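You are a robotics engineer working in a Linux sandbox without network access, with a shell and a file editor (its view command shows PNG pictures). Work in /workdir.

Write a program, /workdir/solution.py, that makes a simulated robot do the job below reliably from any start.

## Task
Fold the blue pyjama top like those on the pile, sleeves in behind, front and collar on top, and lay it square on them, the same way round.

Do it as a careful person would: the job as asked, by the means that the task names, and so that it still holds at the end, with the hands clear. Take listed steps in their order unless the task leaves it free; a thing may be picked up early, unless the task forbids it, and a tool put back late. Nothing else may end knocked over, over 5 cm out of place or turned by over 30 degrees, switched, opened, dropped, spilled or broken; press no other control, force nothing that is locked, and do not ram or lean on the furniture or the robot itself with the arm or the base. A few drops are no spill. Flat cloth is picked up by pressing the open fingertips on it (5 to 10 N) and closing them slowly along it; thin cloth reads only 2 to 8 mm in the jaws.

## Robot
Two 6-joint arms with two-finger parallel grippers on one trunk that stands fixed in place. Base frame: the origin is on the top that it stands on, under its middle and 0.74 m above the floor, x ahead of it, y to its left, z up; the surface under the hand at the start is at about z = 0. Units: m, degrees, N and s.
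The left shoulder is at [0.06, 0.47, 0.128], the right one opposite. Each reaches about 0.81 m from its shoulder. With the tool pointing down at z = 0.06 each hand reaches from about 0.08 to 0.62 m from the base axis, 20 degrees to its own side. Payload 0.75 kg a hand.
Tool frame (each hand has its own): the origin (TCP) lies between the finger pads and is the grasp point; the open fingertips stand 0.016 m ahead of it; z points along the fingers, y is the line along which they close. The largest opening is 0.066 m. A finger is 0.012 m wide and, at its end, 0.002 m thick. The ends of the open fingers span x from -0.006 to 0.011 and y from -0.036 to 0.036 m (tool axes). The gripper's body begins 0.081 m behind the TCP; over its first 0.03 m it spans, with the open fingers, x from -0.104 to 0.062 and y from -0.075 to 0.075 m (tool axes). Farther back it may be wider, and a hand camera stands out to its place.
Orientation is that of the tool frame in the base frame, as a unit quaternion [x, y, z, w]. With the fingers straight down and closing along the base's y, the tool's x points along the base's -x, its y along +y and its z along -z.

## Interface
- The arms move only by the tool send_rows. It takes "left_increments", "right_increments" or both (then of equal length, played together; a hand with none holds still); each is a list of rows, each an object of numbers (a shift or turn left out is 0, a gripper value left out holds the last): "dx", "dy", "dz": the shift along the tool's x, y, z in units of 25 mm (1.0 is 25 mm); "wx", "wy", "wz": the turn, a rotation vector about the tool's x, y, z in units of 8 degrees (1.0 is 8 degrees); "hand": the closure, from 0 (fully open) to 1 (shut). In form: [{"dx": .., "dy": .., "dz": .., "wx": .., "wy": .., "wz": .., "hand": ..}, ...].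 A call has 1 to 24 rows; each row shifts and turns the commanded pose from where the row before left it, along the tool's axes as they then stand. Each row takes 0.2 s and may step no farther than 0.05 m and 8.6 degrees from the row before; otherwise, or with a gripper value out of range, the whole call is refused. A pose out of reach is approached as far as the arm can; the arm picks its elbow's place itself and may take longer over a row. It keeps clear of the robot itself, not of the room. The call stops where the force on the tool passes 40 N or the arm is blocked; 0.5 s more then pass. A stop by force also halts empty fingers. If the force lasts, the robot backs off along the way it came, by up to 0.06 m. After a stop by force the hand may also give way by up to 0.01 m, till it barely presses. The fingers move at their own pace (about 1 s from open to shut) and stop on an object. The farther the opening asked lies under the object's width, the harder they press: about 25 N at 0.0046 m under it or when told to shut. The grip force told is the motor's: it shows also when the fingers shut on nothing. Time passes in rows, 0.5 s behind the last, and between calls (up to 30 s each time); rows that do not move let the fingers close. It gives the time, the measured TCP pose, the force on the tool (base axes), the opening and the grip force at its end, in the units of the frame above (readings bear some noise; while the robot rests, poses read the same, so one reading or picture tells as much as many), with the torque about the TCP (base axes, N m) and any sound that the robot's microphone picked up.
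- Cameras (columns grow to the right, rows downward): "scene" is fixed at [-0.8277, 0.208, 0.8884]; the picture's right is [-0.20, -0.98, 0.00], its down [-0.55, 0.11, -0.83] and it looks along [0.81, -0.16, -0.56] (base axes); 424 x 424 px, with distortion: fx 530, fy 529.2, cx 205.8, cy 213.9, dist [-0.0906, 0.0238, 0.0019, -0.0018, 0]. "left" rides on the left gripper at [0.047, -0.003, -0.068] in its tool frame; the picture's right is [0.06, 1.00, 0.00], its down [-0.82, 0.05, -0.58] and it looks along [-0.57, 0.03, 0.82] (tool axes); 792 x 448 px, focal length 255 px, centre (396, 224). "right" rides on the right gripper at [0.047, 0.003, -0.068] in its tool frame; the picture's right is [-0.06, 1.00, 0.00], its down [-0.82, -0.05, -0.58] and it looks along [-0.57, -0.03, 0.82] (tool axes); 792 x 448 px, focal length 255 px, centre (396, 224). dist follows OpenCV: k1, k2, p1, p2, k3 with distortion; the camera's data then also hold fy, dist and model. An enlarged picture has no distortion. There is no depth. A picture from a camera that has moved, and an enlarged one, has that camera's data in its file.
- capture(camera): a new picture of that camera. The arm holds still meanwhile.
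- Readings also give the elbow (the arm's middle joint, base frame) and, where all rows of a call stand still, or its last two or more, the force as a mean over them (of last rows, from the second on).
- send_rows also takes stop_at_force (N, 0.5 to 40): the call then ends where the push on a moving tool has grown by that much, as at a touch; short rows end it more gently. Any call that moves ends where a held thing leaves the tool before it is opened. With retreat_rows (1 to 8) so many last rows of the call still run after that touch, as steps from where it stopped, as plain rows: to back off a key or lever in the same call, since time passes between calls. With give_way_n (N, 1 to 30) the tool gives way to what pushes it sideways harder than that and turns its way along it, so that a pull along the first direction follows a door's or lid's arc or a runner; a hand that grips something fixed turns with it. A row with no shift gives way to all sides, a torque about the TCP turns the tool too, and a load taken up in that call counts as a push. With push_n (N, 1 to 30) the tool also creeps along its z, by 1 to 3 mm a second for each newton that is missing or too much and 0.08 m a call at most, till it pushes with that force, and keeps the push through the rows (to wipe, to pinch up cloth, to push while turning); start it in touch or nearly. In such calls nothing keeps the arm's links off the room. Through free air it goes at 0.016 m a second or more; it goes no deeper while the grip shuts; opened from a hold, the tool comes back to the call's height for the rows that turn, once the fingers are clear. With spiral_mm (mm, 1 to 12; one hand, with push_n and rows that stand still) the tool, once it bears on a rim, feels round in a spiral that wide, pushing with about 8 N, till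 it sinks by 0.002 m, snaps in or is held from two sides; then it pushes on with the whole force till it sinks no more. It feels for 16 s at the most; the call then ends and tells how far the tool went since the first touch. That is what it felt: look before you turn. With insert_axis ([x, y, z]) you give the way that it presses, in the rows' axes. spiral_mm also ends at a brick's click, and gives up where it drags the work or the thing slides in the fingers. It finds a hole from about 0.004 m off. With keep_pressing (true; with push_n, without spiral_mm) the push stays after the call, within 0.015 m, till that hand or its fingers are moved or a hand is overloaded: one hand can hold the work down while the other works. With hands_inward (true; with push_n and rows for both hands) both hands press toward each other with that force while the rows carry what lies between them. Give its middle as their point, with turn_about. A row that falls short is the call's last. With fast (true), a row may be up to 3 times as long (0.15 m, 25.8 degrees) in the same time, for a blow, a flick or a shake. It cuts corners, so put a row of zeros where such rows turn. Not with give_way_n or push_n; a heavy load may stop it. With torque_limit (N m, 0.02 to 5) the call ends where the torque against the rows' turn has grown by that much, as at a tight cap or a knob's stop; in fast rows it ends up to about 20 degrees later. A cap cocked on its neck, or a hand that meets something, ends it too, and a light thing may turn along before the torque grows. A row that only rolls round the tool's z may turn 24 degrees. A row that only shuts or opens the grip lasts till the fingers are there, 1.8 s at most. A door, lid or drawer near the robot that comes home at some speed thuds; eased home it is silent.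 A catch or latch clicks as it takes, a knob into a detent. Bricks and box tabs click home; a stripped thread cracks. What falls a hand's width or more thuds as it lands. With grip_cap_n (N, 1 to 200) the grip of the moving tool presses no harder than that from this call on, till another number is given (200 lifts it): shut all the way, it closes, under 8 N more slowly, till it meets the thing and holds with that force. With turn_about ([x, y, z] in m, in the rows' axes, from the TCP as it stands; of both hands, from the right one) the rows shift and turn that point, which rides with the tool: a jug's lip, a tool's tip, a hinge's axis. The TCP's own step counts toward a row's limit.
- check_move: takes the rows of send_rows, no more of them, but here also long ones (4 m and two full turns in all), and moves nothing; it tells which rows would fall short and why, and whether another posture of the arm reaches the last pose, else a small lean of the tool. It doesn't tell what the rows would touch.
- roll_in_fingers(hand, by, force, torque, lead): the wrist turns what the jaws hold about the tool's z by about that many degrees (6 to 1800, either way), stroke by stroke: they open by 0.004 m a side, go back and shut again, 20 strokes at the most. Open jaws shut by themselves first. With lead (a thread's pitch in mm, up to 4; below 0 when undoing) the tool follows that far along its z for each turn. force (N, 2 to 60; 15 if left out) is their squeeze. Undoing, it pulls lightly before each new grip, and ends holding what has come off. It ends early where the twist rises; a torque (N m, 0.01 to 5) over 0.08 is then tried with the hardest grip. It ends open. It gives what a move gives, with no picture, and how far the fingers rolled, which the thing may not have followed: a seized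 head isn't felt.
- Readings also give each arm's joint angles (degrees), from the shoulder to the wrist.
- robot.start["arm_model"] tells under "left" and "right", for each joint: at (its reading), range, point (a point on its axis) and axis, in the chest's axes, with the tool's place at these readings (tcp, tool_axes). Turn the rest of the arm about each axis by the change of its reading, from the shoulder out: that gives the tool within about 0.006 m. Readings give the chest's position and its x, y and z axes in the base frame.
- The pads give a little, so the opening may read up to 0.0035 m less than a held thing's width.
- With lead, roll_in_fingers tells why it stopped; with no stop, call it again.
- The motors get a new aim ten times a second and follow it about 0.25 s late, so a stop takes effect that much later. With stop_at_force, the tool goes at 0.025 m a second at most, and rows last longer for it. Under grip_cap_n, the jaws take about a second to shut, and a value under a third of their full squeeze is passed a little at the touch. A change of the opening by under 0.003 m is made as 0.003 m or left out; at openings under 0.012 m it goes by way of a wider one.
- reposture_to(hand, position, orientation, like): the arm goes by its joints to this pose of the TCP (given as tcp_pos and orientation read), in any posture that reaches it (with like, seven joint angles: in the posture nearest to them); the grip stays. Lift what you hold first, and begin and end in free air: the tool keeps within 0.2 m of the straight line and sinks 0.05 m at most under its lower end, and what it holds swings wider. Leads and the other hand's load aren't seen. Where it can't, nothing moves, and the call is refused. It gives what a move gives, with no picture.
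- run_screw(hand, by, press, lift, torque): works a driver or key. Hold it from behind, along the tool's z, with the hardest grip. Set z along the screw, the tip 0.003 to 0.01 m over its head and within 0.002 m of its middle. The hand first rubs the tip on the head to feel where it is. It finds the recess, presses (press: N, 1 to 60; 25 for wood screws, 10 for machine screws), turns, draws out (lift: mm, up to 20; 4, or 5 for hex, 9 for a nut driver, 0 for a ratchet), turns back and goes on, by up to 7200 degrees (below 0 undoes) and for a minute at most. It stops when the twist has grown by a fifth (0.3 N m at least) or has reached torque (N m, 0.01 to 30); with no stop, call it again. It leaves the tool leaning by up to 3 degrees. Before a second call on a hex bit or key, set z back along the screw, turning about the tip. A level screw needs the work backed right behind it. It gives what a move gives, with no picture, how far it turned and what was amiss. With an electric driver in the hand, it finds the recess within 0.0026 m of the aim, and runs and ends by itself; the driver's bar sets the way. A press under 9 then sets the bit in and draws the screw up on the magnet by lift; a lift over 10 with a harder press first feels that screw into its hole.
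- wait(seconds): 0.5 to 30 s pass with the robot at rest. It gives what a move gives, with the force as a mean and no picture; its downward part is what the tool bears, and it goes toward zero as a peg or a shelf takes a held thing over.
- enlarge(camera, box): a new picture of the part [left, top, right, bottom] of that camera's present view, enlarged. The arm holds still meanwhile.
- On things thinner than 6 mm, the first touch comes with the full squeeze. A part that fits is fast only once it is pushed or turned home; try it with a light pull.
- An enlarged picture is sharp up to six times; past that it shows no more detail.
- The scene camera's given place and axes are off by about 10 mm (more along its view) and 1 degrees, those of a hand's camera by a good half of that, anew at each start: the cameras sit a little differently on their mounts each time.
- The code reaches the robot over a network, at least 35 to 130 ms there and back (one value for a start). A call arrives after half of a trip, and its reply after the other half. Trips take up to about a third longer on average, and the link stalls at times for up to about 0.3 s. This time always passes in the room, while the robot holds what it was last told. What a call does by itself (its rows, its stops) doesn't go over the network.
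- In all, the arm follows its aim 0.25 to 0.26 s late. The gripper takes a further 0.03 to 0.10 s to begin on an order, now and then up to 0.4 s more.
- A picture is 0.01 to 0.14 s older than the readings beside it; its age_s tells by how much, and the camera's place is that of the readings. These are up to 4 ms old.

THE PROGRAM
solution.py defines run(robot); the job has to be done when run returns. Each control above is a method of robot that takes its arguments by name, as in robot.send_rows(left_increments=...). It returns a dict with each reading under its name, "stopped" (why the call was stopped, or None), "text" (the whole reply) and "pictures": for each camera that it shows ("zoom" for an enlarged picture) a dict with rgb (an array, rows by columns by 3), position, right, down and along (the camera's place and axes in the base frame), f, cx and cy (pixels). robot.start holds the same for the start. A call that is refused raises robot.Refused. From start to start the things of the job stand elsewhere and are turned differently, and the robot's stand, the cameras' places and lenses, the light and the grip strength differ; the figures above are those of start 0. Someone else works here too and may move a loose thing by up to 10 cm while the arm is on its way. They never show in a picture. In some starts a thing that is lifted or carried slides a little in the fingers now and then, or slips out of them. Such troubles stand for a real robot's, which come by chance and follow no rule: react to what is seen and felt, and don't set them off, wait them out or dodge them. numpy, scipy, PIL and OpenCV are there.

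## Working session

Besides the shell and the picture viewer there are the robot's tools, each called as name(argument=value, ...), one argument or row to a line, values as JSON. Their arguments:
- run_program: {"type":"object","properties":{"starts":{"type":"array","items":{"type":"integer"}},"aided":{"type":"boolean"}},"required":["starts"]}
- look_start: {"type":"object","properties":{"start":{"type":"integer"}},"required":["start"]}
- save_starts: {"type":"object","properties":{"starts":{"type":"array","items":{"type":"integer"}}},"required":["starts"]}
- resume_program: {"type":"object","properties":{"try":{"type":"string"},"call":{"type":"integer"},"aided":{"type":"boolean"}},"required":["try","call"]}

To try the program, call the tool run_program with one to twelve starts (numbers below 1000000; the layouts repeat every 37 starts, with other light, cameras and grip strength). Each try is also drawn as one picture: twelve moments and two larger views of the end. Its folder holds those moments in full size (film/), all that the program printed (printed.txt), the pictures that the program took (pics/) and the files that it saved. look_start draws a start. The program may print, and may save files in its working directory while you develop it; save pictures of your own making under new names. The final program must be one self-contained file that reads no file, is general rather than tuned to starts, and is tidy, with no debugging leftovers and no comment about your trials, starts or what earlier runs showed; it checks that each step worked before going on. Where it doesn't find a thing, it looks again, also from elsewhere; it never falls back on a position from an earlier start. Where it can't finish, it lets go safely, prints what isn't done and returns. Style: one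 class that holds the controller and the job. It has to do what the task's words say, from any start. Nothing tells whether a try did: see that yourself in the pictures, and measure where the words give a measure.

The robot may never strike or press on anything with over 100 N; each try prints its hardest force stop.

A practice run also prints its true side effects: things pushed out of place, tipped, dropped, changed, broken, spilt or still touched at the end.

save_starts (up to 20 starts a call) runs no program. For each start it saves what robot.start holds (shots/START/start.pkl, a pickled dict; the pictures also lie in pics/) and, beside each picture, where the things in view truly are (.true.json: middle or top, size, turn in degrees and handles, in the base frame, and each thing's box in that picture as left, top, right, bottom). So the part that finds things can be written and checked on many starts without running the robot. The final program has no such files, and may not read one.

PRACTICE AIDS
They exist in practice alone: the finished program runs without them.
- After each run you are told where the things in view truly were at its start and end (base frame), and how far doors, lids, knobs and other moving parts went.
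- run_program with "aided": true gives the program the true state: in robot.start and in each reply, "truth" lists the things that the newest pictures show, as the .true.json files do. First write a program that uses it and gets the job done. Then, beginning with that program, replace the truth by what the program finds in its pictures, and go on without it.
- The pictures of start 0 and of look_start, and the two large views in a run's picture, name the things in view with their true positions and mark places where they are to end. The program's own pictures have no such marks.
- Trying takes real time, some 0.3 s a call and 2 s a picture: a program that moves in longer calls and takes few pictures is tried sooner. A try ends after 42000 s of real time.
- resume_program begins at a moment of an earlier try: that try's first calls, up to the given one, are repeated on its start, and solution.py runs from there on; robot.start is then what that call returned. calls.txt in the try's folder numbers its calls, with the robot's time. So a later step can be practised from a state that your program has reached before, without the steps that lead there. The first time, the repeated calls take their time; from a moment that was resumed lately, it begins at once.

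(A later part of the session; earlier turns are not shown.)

View /workdir/v/m.png

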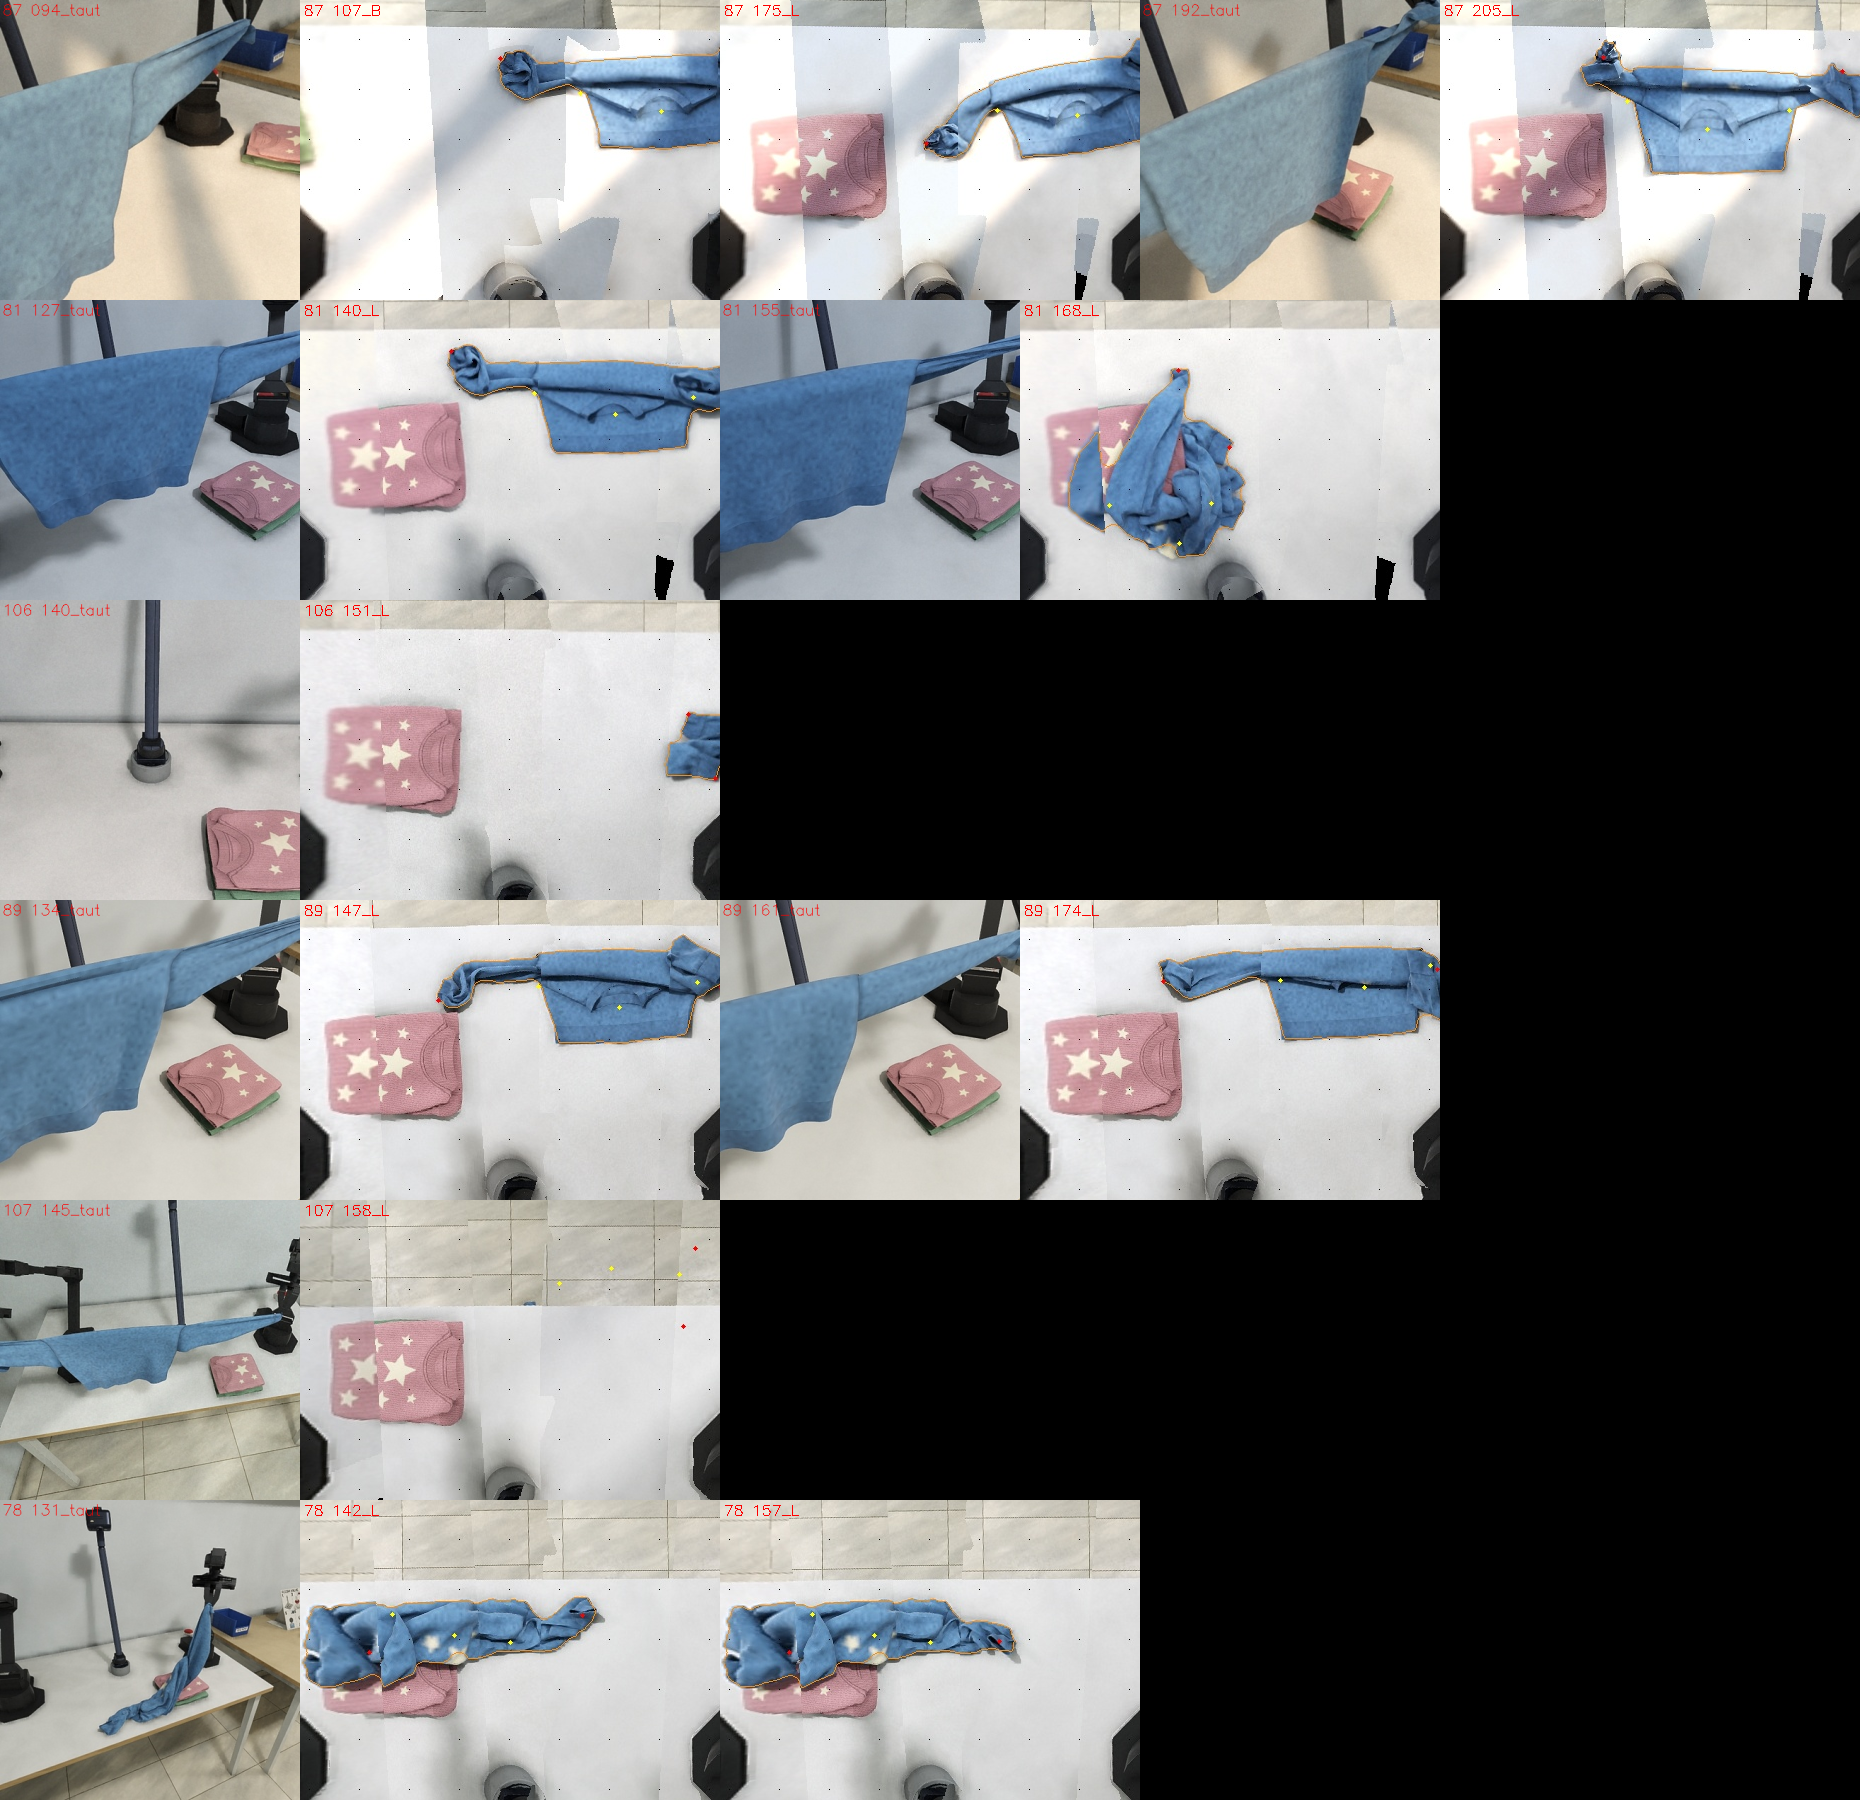

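View /workdir/v/m2.png

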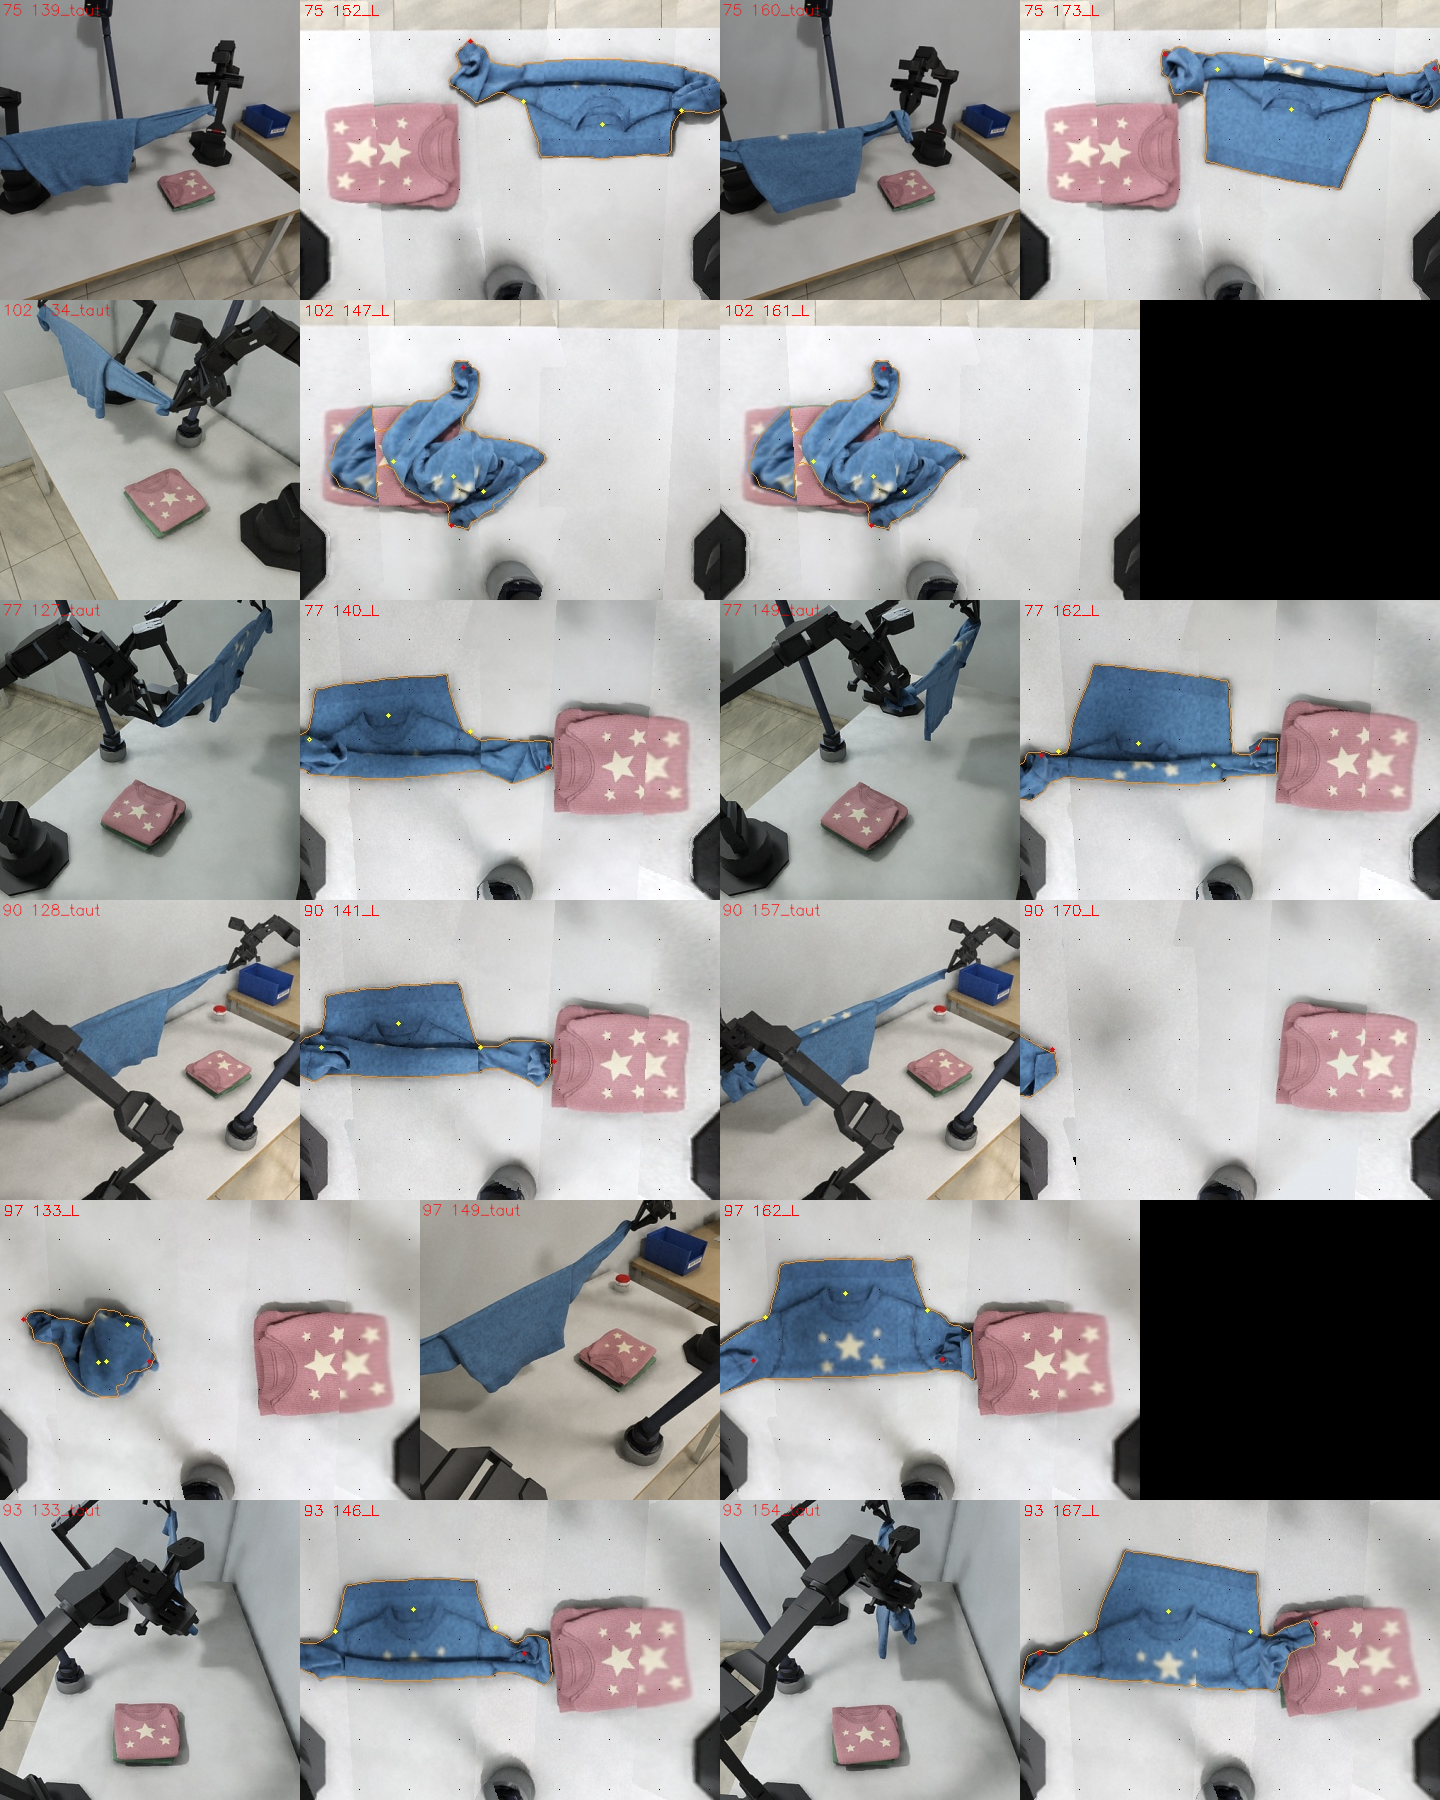

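```bash
cd /workdir && ls && wc -l src/*.py
```

```text
__pycache__
build.sh
old
pics
runs
shots
solution.py
src
start0
tools
v
  383 src/a_head.py
  452 src/b_ctrl.py
  114 src/c1_push.py
   67 src/c2_spread.py
   51 src/c3_fold.py
  110 src/dev.py
   27 src/e10.py
    8 src/e11.py
   26 src/e12.py
   22 src/e4.py
   27 src/e5.py
   90 src/e6.py
  112 src/e7.py
   69 src/e8.py
   31 src/e9.py
 1589 total
```

```bash
cd /workdir && cat src/a_head.py
```

```text
"""Fold the blue pyjama top and lay it on the pile."""
import itertools

import cv2
import numpy as np
from scipy import ndimage
from scipy.optimize import least_squares
from scipy.spatial.transform import Rotation

SIDES = ("left", "right")
SIGN = {"left": 1, "right": -1}
OTHER = {"left": "right", "right": "left"}
UP = np.array([0.0, 0.0, 1.0])

# The arm: shoulder, links, joint limits, and the fingers in the tool frame.
SHOULDER = {hand: np.array([0.06, 0.47 * SIGN[hand], 0.128]) for hand in SIDES}
UPPER_ARM, FOREARM, HAND = np.array([0.06, 0.0, 0.3]), 0.3, 0.2
JOINT_MIN = np.array([-165.0, -96.0, 28.0, -115.0, 12.0, -162.0])
JOINT_MAX = np.array([165.0, 64.0, 168.0, 115.0, 117.0, 162.0])
FLANGE_TO_TOOL = np.array([[0.0, 0.0, 1.0], [0.0, 1.0, 0.0], [-1.0, 0.0, 0.0]])
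FINGER_TIPS = np.array([[0.0063, -0.0347, 0.02], [0.0063, 0.0347, 0.02]])
TIP = 0.016

# The hand as balls (x, y, z in the tool frame, radius), and what stands round it (radius, height).
HAND_BALLS = np.array(
    [[x, side * y, z, radius] for side in (1, -1) for x, y, z, radius in (
        (0.004, 0.039, -0.002, 0.008), (-0.003, 0.049, -0.046, 0.011), (-0.007, 0.07, -0.088, 0.012),
        (-0.098, 0.015, -0.113, 0.014), (0.0, 0.04, -0.105, 0.018))]
    + [[0.053, 0, -0.086, 0.009], [0, 0, -0.03, 0.01], [-0.055, 0, -0.12, 0.015], [0, 0, -0.159, 0.041],
       [0, 0, -0.203, 0.028]])
BALL_RADII = np.r_[HAND_BALLS[:, 3], np.full(6, 0.04)]
ARM_BASE, POST_FOOT = (0.117, 0.096), (0.055, 0.072)
WORK_DEPTH = 0.56

# The pile: half its side and its height. Pushed this far off its middle, it slides along these curves (1/m).
HALF, HALF_SEEN, PILE_TOP = 0.1, 0.092, 0.05
PUSH_OFFSETS, PUSH_CURVES = np.array([-0.054, -0.04, 0.0, 0.04, 0.054]), np.array([-6.5, -3.5, 0.0, 3.5, 6.5])
PUSH_LEVEL = 0.01
PUSH_STYLES = [(hand, style) for style in ((30, 0), (30, 180), (18, 0), (18, 180)) for hand in SIDES]

# The print on a folded top: x across it, y toward the collar, z above the table.
STARS = np.array([[-0.0094, -0.0209, 0.0492], [0.0398, -0.0552, 0.0513], [-0.0565, -0.0582, 0.0493],
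                  [-0.0616, -0.0008, 0.0421], [0.0437, 0.0009, 0.0421]])

# The blue top, from its middle line: where a cuff is when it is stretched, where a shoulder is pinched, where it is
# folded lengthwise. Hung by its cuffs it doubles over at the armpits, and its neck lies YOKE from that fold.
CUFF, SHOULDER_PINCH, SIDE_FOLD, YOKE = 0.39, 0.183, 0.1, 0.172

TAUT_LAG = 0.02
SPREAD_WAY = [(-0.01, 0.34), (0.01, 0.28), (0.12, 0.17), (0.225, 0.09)]
ALIGN_WAY = lambda shift: [(0, 0.06), (shift + 0.03, 0.06), (shift + 0.03, 0.035), (shift, 0.012)]
LINE_PULL, LINE_OPENING = 0.006, 0.045
RISE = [(0, 0.1, 0, 0.08, 0), (0, 0.08, 0, 0.22, 0), (0.25, 0.055, 0, 0.31, 0.01), (0.5, 0.03, 0, 0.40, 0.03), (0.75, 0, 0, 0.49, 0.045), (1, -0.03, 0, 0.59, 0.06)]

# The way on which the hanging top is laid in pleats: across the pile, toward its collar, above its top, and how much
# higher the folded end is held.
PLEATS = np.array([[-0.045, 0.12, 0.55, 0.06], [-0.045, 0.055, 0.55, 0.06], [-0.04, 0.055, 0.51, 0.06], [0.07, 0.055, 0.40, 0.04], [-0.06, 0.01, 0.275, 0], [-0.115, 0, 0.215, 0],
                   [-0.07, 0, 0.16, 0], [0.04, 0, 0.07, 0], [0.09, 0, 0.045, 0]])

# The map of the table: its columns run along x and its rows along y.
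CELL, MAP_CORNER, MAP_SHAPE = 0.002, np.array([-0.2, -0.7]), (700, 450)
MAP = np.stack(np.meshgrid(np.arange(MAP_SHAPE[1]), np.arange(MAP_SHAPE[0])), -1) * CELL + MAP_CORNER

# Spread of the joints' zero errors (degrees) and of the camera's seat (mm, degrees).
ERROR_SPREAD = np.array([1.5, 1.0, 1.2, 2.5, 2.5, 2.5, 4.0, 4.0, 4.0, 0.6, 0.6, 0.6])


class GiveUp(Exception):
    """A step cannot be done."""


def unit(v):
    v = np.asarray(v, float)
    return v / np.linalg.norm(v)


def angle_of(x, y):
    return np.degrees(np.arctan2(y, x))


def heading(v):
    return angle_of(v[..., 0], v[..., 1])


def direction(angle):
    return np.stack([np.cos(np.radians(angle)), np.sin(np.radians(angle))], -1)


def wrap(angle):
    return (angle + 180.0) % 360.0 - 180.0


def at(xy, z):
    """Points of the plane, given a third value."""
    return np.stack(np.broadcast_arrays(xy[..., 0], xy[..., 1], z), -1)


def rot(axis, angle):
    """Rotation by so many degrees about axis 0, 1 or 2."""
    c, s = np.cos(np.radians(angle)), np.sin(np.radians(angle))
    i, j = (axis + 1) % 3, (axis + 2) % 3
    m = np.zeros(np.shape(angle) + (3, 3))
    m[..., axis, axis], m[..., i, i], m[..., i, j], m[..., j, i], m[..., j, j] = 1.0, c, -s, s, c
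    return m


def tool(yaw, lean=0.0, roll=0.0):
    """Fingers down, leaning toward the heading yaw and closing across it, then rolled."""
    return rot(2, yaw) @ rot(1, 180.0 - lean) @ rot(2, -roll)


def touching(xy, axes, z=0.0):
    """The pose at which the fingertips stand on the level z at xy."""
    drop = -TIP * axes[..., 2, 2] + np.maximum(0.006 * axes[..., 2, 0], -0.011 * axes[..., 2, 0])
    return at(xy - TIP * axes[..., :2, 2], z + drop), axes


def forward(hand, q):
    """TCP position and tool axes for six joint angles."""
    s = -SIGN[hand]
    upper = rot(2, s * q[..., 0]) @ rot(1, q[..., 1])
    fore = upper @ rot(1, q[..., 2] - 90.0)
    flange = fore @ rot(0, s * q[..., 3]) @ rot(1, q[..., 4]) @ rot(0, s * q[..., 5])
    return SHOULDER[hand] + upper @ UPPER_ARM + FOREARM * fore[..., 0] + HAND * flange[..., 0], flange @ FLANGE_TO_TOOL


def inverse(hand, p, axes):
    """Elbow-up joint angles for TCP poses; not a number beyond the arm's length."""
    s, upper = -SIGN[hand], np.linalg.norm(UPPER_ARM)
    wrist = p - HAND * axes[..., 2] - SHOULDER[hand]
    out, span = np.hypot(wrist[..., 0], wrist[..., 1]), np.linalg.norm(wrist, axis=-1)
    span = np.where((span > 0.06) & (span < upper + FOREARM), span, np.nan)
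    rise = np.arctan2(wrist[..., 2], out) + np.arccos((upper ** 2 + span ** 2 - FOREARM ** 2) / (2 * upper * span))
    shoulder = 90.0 - np.degrees(rise + np.arctan2(UPPER_ARM[0], UPPER_ARM[2]))
    dip = -angle_of(out - upper * np.cos(rise), wrist[..., 2] - upper * np.sin(rise))
    m = np.swapaxes(rot(2, heading(wrist)) @ rot(1, dip), -1, -2) @ axes @ FLANGE_TO_TOOL.T
    return np.stack([s * heading(wrist), shoulder, dip - shoulder + 90.0, s * angle_of(-m[..., 2, 0], m[..., 1, 0]),
                     np.degrees(np.arccos(np.clip(m[..., 0, 0], -1, 1))), s * angle_of(m[..., 0, 2], m[..., 0, 1])], -1)


def arm_balls(hand, p, axes):
    """Centres of the balls that cover hand and forearm, and the upper arm's direction."""
    q = inverse(hand, p, axes)
    upper = rot(2, -SIGN[hand] * q[..., 0]) @ rot(1, q[..., 1])
    wrist, elbow = (p - HAND * axes[..., 2])[..., None, :], (SHOULDER[hand] + upper @ UPPER_ARM)[..., None, :]
    centres = [p[..., None, :] + HAND_BALLS[:, :3] @ np.swapaxes(axes, -1, -2),
               wrist + np.linspace(0, 1, 7)[1:, None] * (elbow - wrist)]
    return np.concatenate(centres, -2), upper[..., 2]


def clearance(hand, p, axes):
    """Room between the arm and its own base, its upper arm and the post."""
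    centres, upper = arm_balls(hand, p, axes)

    def from_drum(xy, radius, height):
        return np.maximum(np.linalg.norm(centres[..., :2] - xy, axis=-1) - radius, centres[..., 2] - height)

    offset = centres - SHOULDER[hand]
    along = np.clip((offset * upper[..., None, :]).sum(-1), 0.0, 0.3)[..., None] * upper[..., None, :]
    own = np.minimum(from_drum(SHOULDER[hand][:2], *ARM_BASE), np.linalg.norm(offset - along, axis=-1) - 0.057)
    own[..., len(HAND_BALLS):] = np.inf
    pole = np.hypot(centres[..., 0] - 0.033 + 0.34 * centres[..., 2], centres[..., 1]) - 0.023
    return (np.minimum(np.minimum(own, pole), from_drum(0.0, *POST_FOOT)) - BALL_RADII).min(-1)


def separation(left, right):
    """Room between the two arms in these poses."""
    a, b = arm_balls("left", *left)[0], arm_balls("right", *right)[0]
    gaps = np.linalg.norm(a[..., :, None, :] - b[..., None, :, :], axis=-1) - BALL_RADII[:, None] - BALL_RADII
    return gaps.min((-1, -2))


def reaches(hand, p, axes, room=0.012):
    """Whether the arm takes these poses with its joints off their limits and with room to spare."""
    q = inverse(hand, p, axes)
    front = (arm_balls(hand, p, axes)[0][..., 0] + BALL_RADII).max(-1)
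    return ((q > JOINT_MIN) & (q < JOINT_MAX)).all(-1) & (clearance(hand, p, axes) > room) & (front < WORK_DEPTH)


def pushed(pile, side, curve, length):
    """A pile's pose (x, y, yaw) after a push along an arc, and the pose of the fingertips behind it."""
    turn = np.degrees(curve * length)
    start = pile[..., 2] + 90.0 * side
    centre = pile[..., :2] + (length * np.sinc(turn / 360))[..., None] * direction(start + turn / 2)
    aside = np.interp(curve, PUSH_CURVES, PUSH_OFFSETS)[..., None]
    tips = centre - HALF * direction(start + turn) + aside * direction(start + turn - 90)
    return at(centre, pile[..., 2] + turn), at(tips, start + turn)


def pushing_pose(tips, style, z=PUSH_LEVEL):
    return touching(tips[..., :2], tool(tips[..., 2], *style), z)


def pose_miss(pile, goal):
    """How far piles are from a pose, with 4 degrees counted as a centimetre."""
    return np.hypot(np.linalg.norm(pile[..., :2] - goal[:2], axis=-1), wrap(pile[..., 2] - goal[2]) / 400)


def project(view, points):
    """Pixels and depths of points of the base frame."""
    v = (np.asarray(points) - view["origin"]) @ view["axes"]
    return view["centre"] + view["f"] * v[..., :2] / np.maximum(v[..., 2:], 1e-3), v[..., 2]


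def on_plane(view, pixels, z=0.0):
    """Where the rays of pixels meet the level z."""
    xy = (np.asarray(pixels, float) - view["centre"]) / view["f"]
    rays = np.concatenate([xy, np.ones_like(xy[..., :1])], -1) @ view["axes"].T
    return view["origin"] + rays * (z - view["origin"][2]) / np.minimum(rays[..., 2:], -1e-3)


def fit_rigid(model, seen):
    """Turn (degrees) and shift that lay model points on seen points, in the plane."""
    a, b = model - model.mean(0), seen - seen.mean(0)
    angle = angle_of((a * b).sum(), (a[:, 0] * b[:, 1] - a[:, 1] * b[:, 0]).sum())
    return angle, seen.mean(0) - rot(2, angle)[:2, :2] @ model.mean(0)


def largest_blob(mask):
    labels, count = ndimage.label(mask, np.ones((3, 3)))
    return labels == 1 + np.argmax(np.bincount(labels.ravel())[1:]) if count else mask


def disc(radius):
    return cv2.getStructuringElement(cv2.MORPH_ELLIPSE, (2 * radius + 1, 2 * radius + 1))


def opened(mask, radius):
    return cv2.morphologyEx(mask.astype(np.uint8), cv2.MORPH_OPEN, disc(radius)) > 0


def closed(mask, radius):
    return cv2.morphologyEx(mask.astype(np.uint8), cv2.MORPH_CLOSE, disc(radius)) > 0


def grown(mask, radius):
    return cv2.dilate(mask.astype(np.uint8), disc(radius)) > 0


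def colours(view):
    """The picture's channels, smoothed and scaled so that the table is white."""
    rgb = cv2.GaussianBlur(view["rgb"].astype(np.float32), (0, 0), 0.9) / view["white"]
    return rgb[..., 0], rgb[..., 1], rgb[..., 2]


def solid(mask):
    """A mask of cloth on the map with its specks dropped and its print filled in."""
    return ndimage.binary_fill_holes(closed(opened(mask, 1), 9))


def pink_mask(channels):
    r, g, b = channels
    return opened((r + 0.02 > 1.17 * (g + 0.02)) & (b > 0.97 * g) & (r < 2.3 * g) & (r > 0.12), 1)


def blue_mask(rgb):
    """The blue cloth in a picture whose colours are scaled so that the table is white."""
    r, g, b = np.moveaxis(cv2.GaussianBlur(rgb, (0, 0), 0.7), -1, 0)
    return (b - r > 0.055 + 0.14 * b) & (g - r > 0.33 * (b - r)) & (b > g)


def green_mask(rgb):
    r, g, b = np.moveaxis(cv2.GaussianBlur(rgb, (0, 0), 0.7), -1, 0)
    return opened((g > 1.15 * r + 0.01) & (g > 1.08 * b + 0.01), 1)


def print_blobs(view, cloth):
    """Middles and areas of the light patches that the cloth's mask encloses."""
    red = colours(view)[0] + colours(view)[1]
    labels, count = ndimage.label(ndimage.binary_fill_holes(cloth) & ~cloth)
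    blobs = []
    for index in range(1, count + 1):
        hole = labels == index
        if hole.sum() < 6:
            continue
        near = grown(hole, 2)
        ground, light = np.median(red[grown(hole, 4) & ~near]), np.percentile(red[hole], 90)
        if light > 1.15 * ground and np.percentile(red[near], 3) > 0.6 * ground:
            weight = np.clip(((red - ground) / (light - ground) - 0.2) / 0.6, 0, 1) * near
            blobs.append((*ndimage.center_of_mass(weight)[::-1], weight.sum()))
    return np.array(sorted(blobs, key=lambda blob: -blob[2])[:8]).reshape(-1, 3)


def match_stars(view, cloth, z):
    """Which stars of the print show at which pixels, or None."""
    blobs = print_blobs(view, cloth)
    if len(blobs) < 4:
        return None
    seen, model, best = on_plane(view, blobs[:, :2], z)[:, :2], STARS[:, :2], None
    for big, other, star in itertools.product(range(2), range(len(seen)), range(1, 5)):
        if other == big:
            continue
        got = complex(*(seen[other] - seen[big])) / complex(*(model[star] - model[0]))
        if not 0.7 < abs(got) < 1.4:
            continue
        laid = (model - model[0]) @ np.array([[got.real, got.imag], [-got.imag, got.real]]) + seen[big]
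        gaps = np.linalg.norm(laid[:, None] - seen[None], axis=2)
        cost = np.minimum(gaps.min(1), 0.018).sum() + 0.02 * big
        stars = np.flatnonzero(gaps.min(1) < 0.018)
        if len(stars) >= 4 and (best is None or cost < best[0]):
            best = (cost, stars, blobs[gaps.argmin(1)[stars], :2])
    return best and best[1:]


def finger_tips(brightest):
    """Pixels of the open fingers' upper corners, from each pixel's greatest brightness so far."""
    labels, _ = ndimage.label(opened(brightest[:300] < 0.55, 1))
    tips = []
    for side, column in ((1, 190), (-1, 600)):
        rows, cols = np.nonzero(labels == np.bincount(labels[200:260, column], minlength=2)[1:].argmax() + 1)
        if not len(rows):
            return None
        corner = np.argmax(side * cols - 1.5 * rows)
        tips.append([cols[corner], rows[corner]])
    tips = np.array(tips, float)
    return tips if (np.abs(tips - [[303, 175], [489, 175]]) < 45).all() else None


def to_cell(xy):
    """Column and row in the map of the table."""
    return (np.asarray(xy)[..., :2] - MAP_CORNER) / CELL


def on_map(image, xy):
    """The values of a map at spots of the table."""
    column, row = np.moveaxis(np.rint(to_cell(xy)).astype(int), -1, 0)
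    return image[row.clip(0, MAP_SHAPE[0] - 1), column.clip(0, MAP_SHAPE[1] - 1)]


def far_edge(mosaic):
    """The x at which the table ends, or as far as the hands may go."""
    logs = np.log(cv2.GaussianBlur(mosaic, (0, 0), 1.0) + 0.02)
    logs[ndimage.minimum_filter(mosaic.min(2), 5) < 0.25] = np.nan
    features = np.dstack([logs[..., 0] - logs[..., 2], 0.4 * logs[..., 1]])[np.abs(MAP[:, 0, 1]) < 0.4]
    step = np.linalg.norm(features[:, 6:] - features[:, :-6], axis=2)
    share = ndimage.maximum_filter1d(step > 0.045, 9, axis=1).sum(0) / np.isfinite(step).sum(0).clip(150)
    edges = MAP[0, 3:-3, 0][(share > 0.7) & (MAP[0, 3:-3, 0] > 0.3)]
    return min(edges[0] + 0.008, WORK_DEPTH) if len(edges) else WORK_DEPTH


def fit_square(inside, shown, expected):
    """The pose (x, y, yaw) of a square of the pile's size that best covers a mask of the map."""
    evidence = np.where(shown, np.where(inside, 1, -1), 0).astype(np.float32)
    near = np.linalg.norm(MAP - expected[:2], axis=2) < 0.16
    offsets = np.stack(np.meshgrid(*[np.arange(-80, 81)] * 2), -1) * CELL
    offers = []
    for yaw in expected[2] + np.arange(-44, 45, 2):
        beyond = np.abs(offsets @ rot(2, yaw)[:2, :2]).max(-1) - HALF_SEEN
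        score = near * cv2.filter2D(evidence, -1, np.clip(0.5 - beyond / 0.03, 0, 1).astype(np.float32))
        offers.append((score.max() * (CELL / HALF_SEEN / 2) ** 2, *MAP[np.unravel_index(score.argmax(), MAP_SHAPE)], yaw))
    return np.array(max(offers)[1:]) if max(offers)[0] > 0.45 else None


def farthest_spots(mask):
    """Two spots just inside the ends of a mask's longest chord, the left one first."""
    cells = MAP[mask]
    rim = cv2.convexHull(cells.astype(np.float32))[:, 0]
    spans = np.linalg.norm(rim[:, None] - rim, axis=2)
    ends = rim[list(np.unravel_index(spans.argmax(), spans.shape))]
    return [cells[np.linalg.norm(cells - end, axis=1) < 0.026].mean(0) for end in ends[np.argsort(-ends[:, 1])]]


def extent(cells, axis, where):
    """From where to where along an axis cells lie, on the line at which the other coordinate has a value."""
    on_line = cells[np.abs(cells[:, 1 - axis] - where) < 0.003, axis]
    return (on_line.min(), on_line.max()) if len(on_line) else (0.0, 0.0)


def measure_top(cloth, mosaic, toward):
    """The measures of the top as it lies doubled over with its print up and its collar about toward; else None."""
    star = largest_blob(opened(cloth & ~blue_mask(mosaic) & (mosaic[..., 0] > 0.45), 1))
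    if star.sum() * CELL ** 2 < 0.0004:
        return None
    star, across = MAP[star].mean(0), np.linspace(-0.12, 0.12, 17)
    axes = rot(2, heading(toward))[:2, :2]
    edges = np.array([extent((MAP[cloth] - star) @ axes, 0, v) for v in across])
    slopes, offsets = np.polyfit(across, edges, 1)
    origin, axes = star + offsets[0] * toward, axes @ rot(2, -np.degrees(np.arctan(slopes[0])))[:2, :2]
    cells, length = (MAP[cloth] - origin) @ axes, offsets[1] - offsets[0]
    return dict(origin=origin, axes=axes, length=length, star=-offsets[0], skew=slopes[1] - slopes[0],
                waves=np.abs(edges - offsets - across[:, None] * slopes).max(0),
                hem=np.array(extent(cells[np.abs(cells[:, 1]) < 0.19], 1, length - 0.02)),
                shoulders={sign: extent(cells, 0, sign * SHOULDER_PINCH)[1] for sign in (1, -1)})
```

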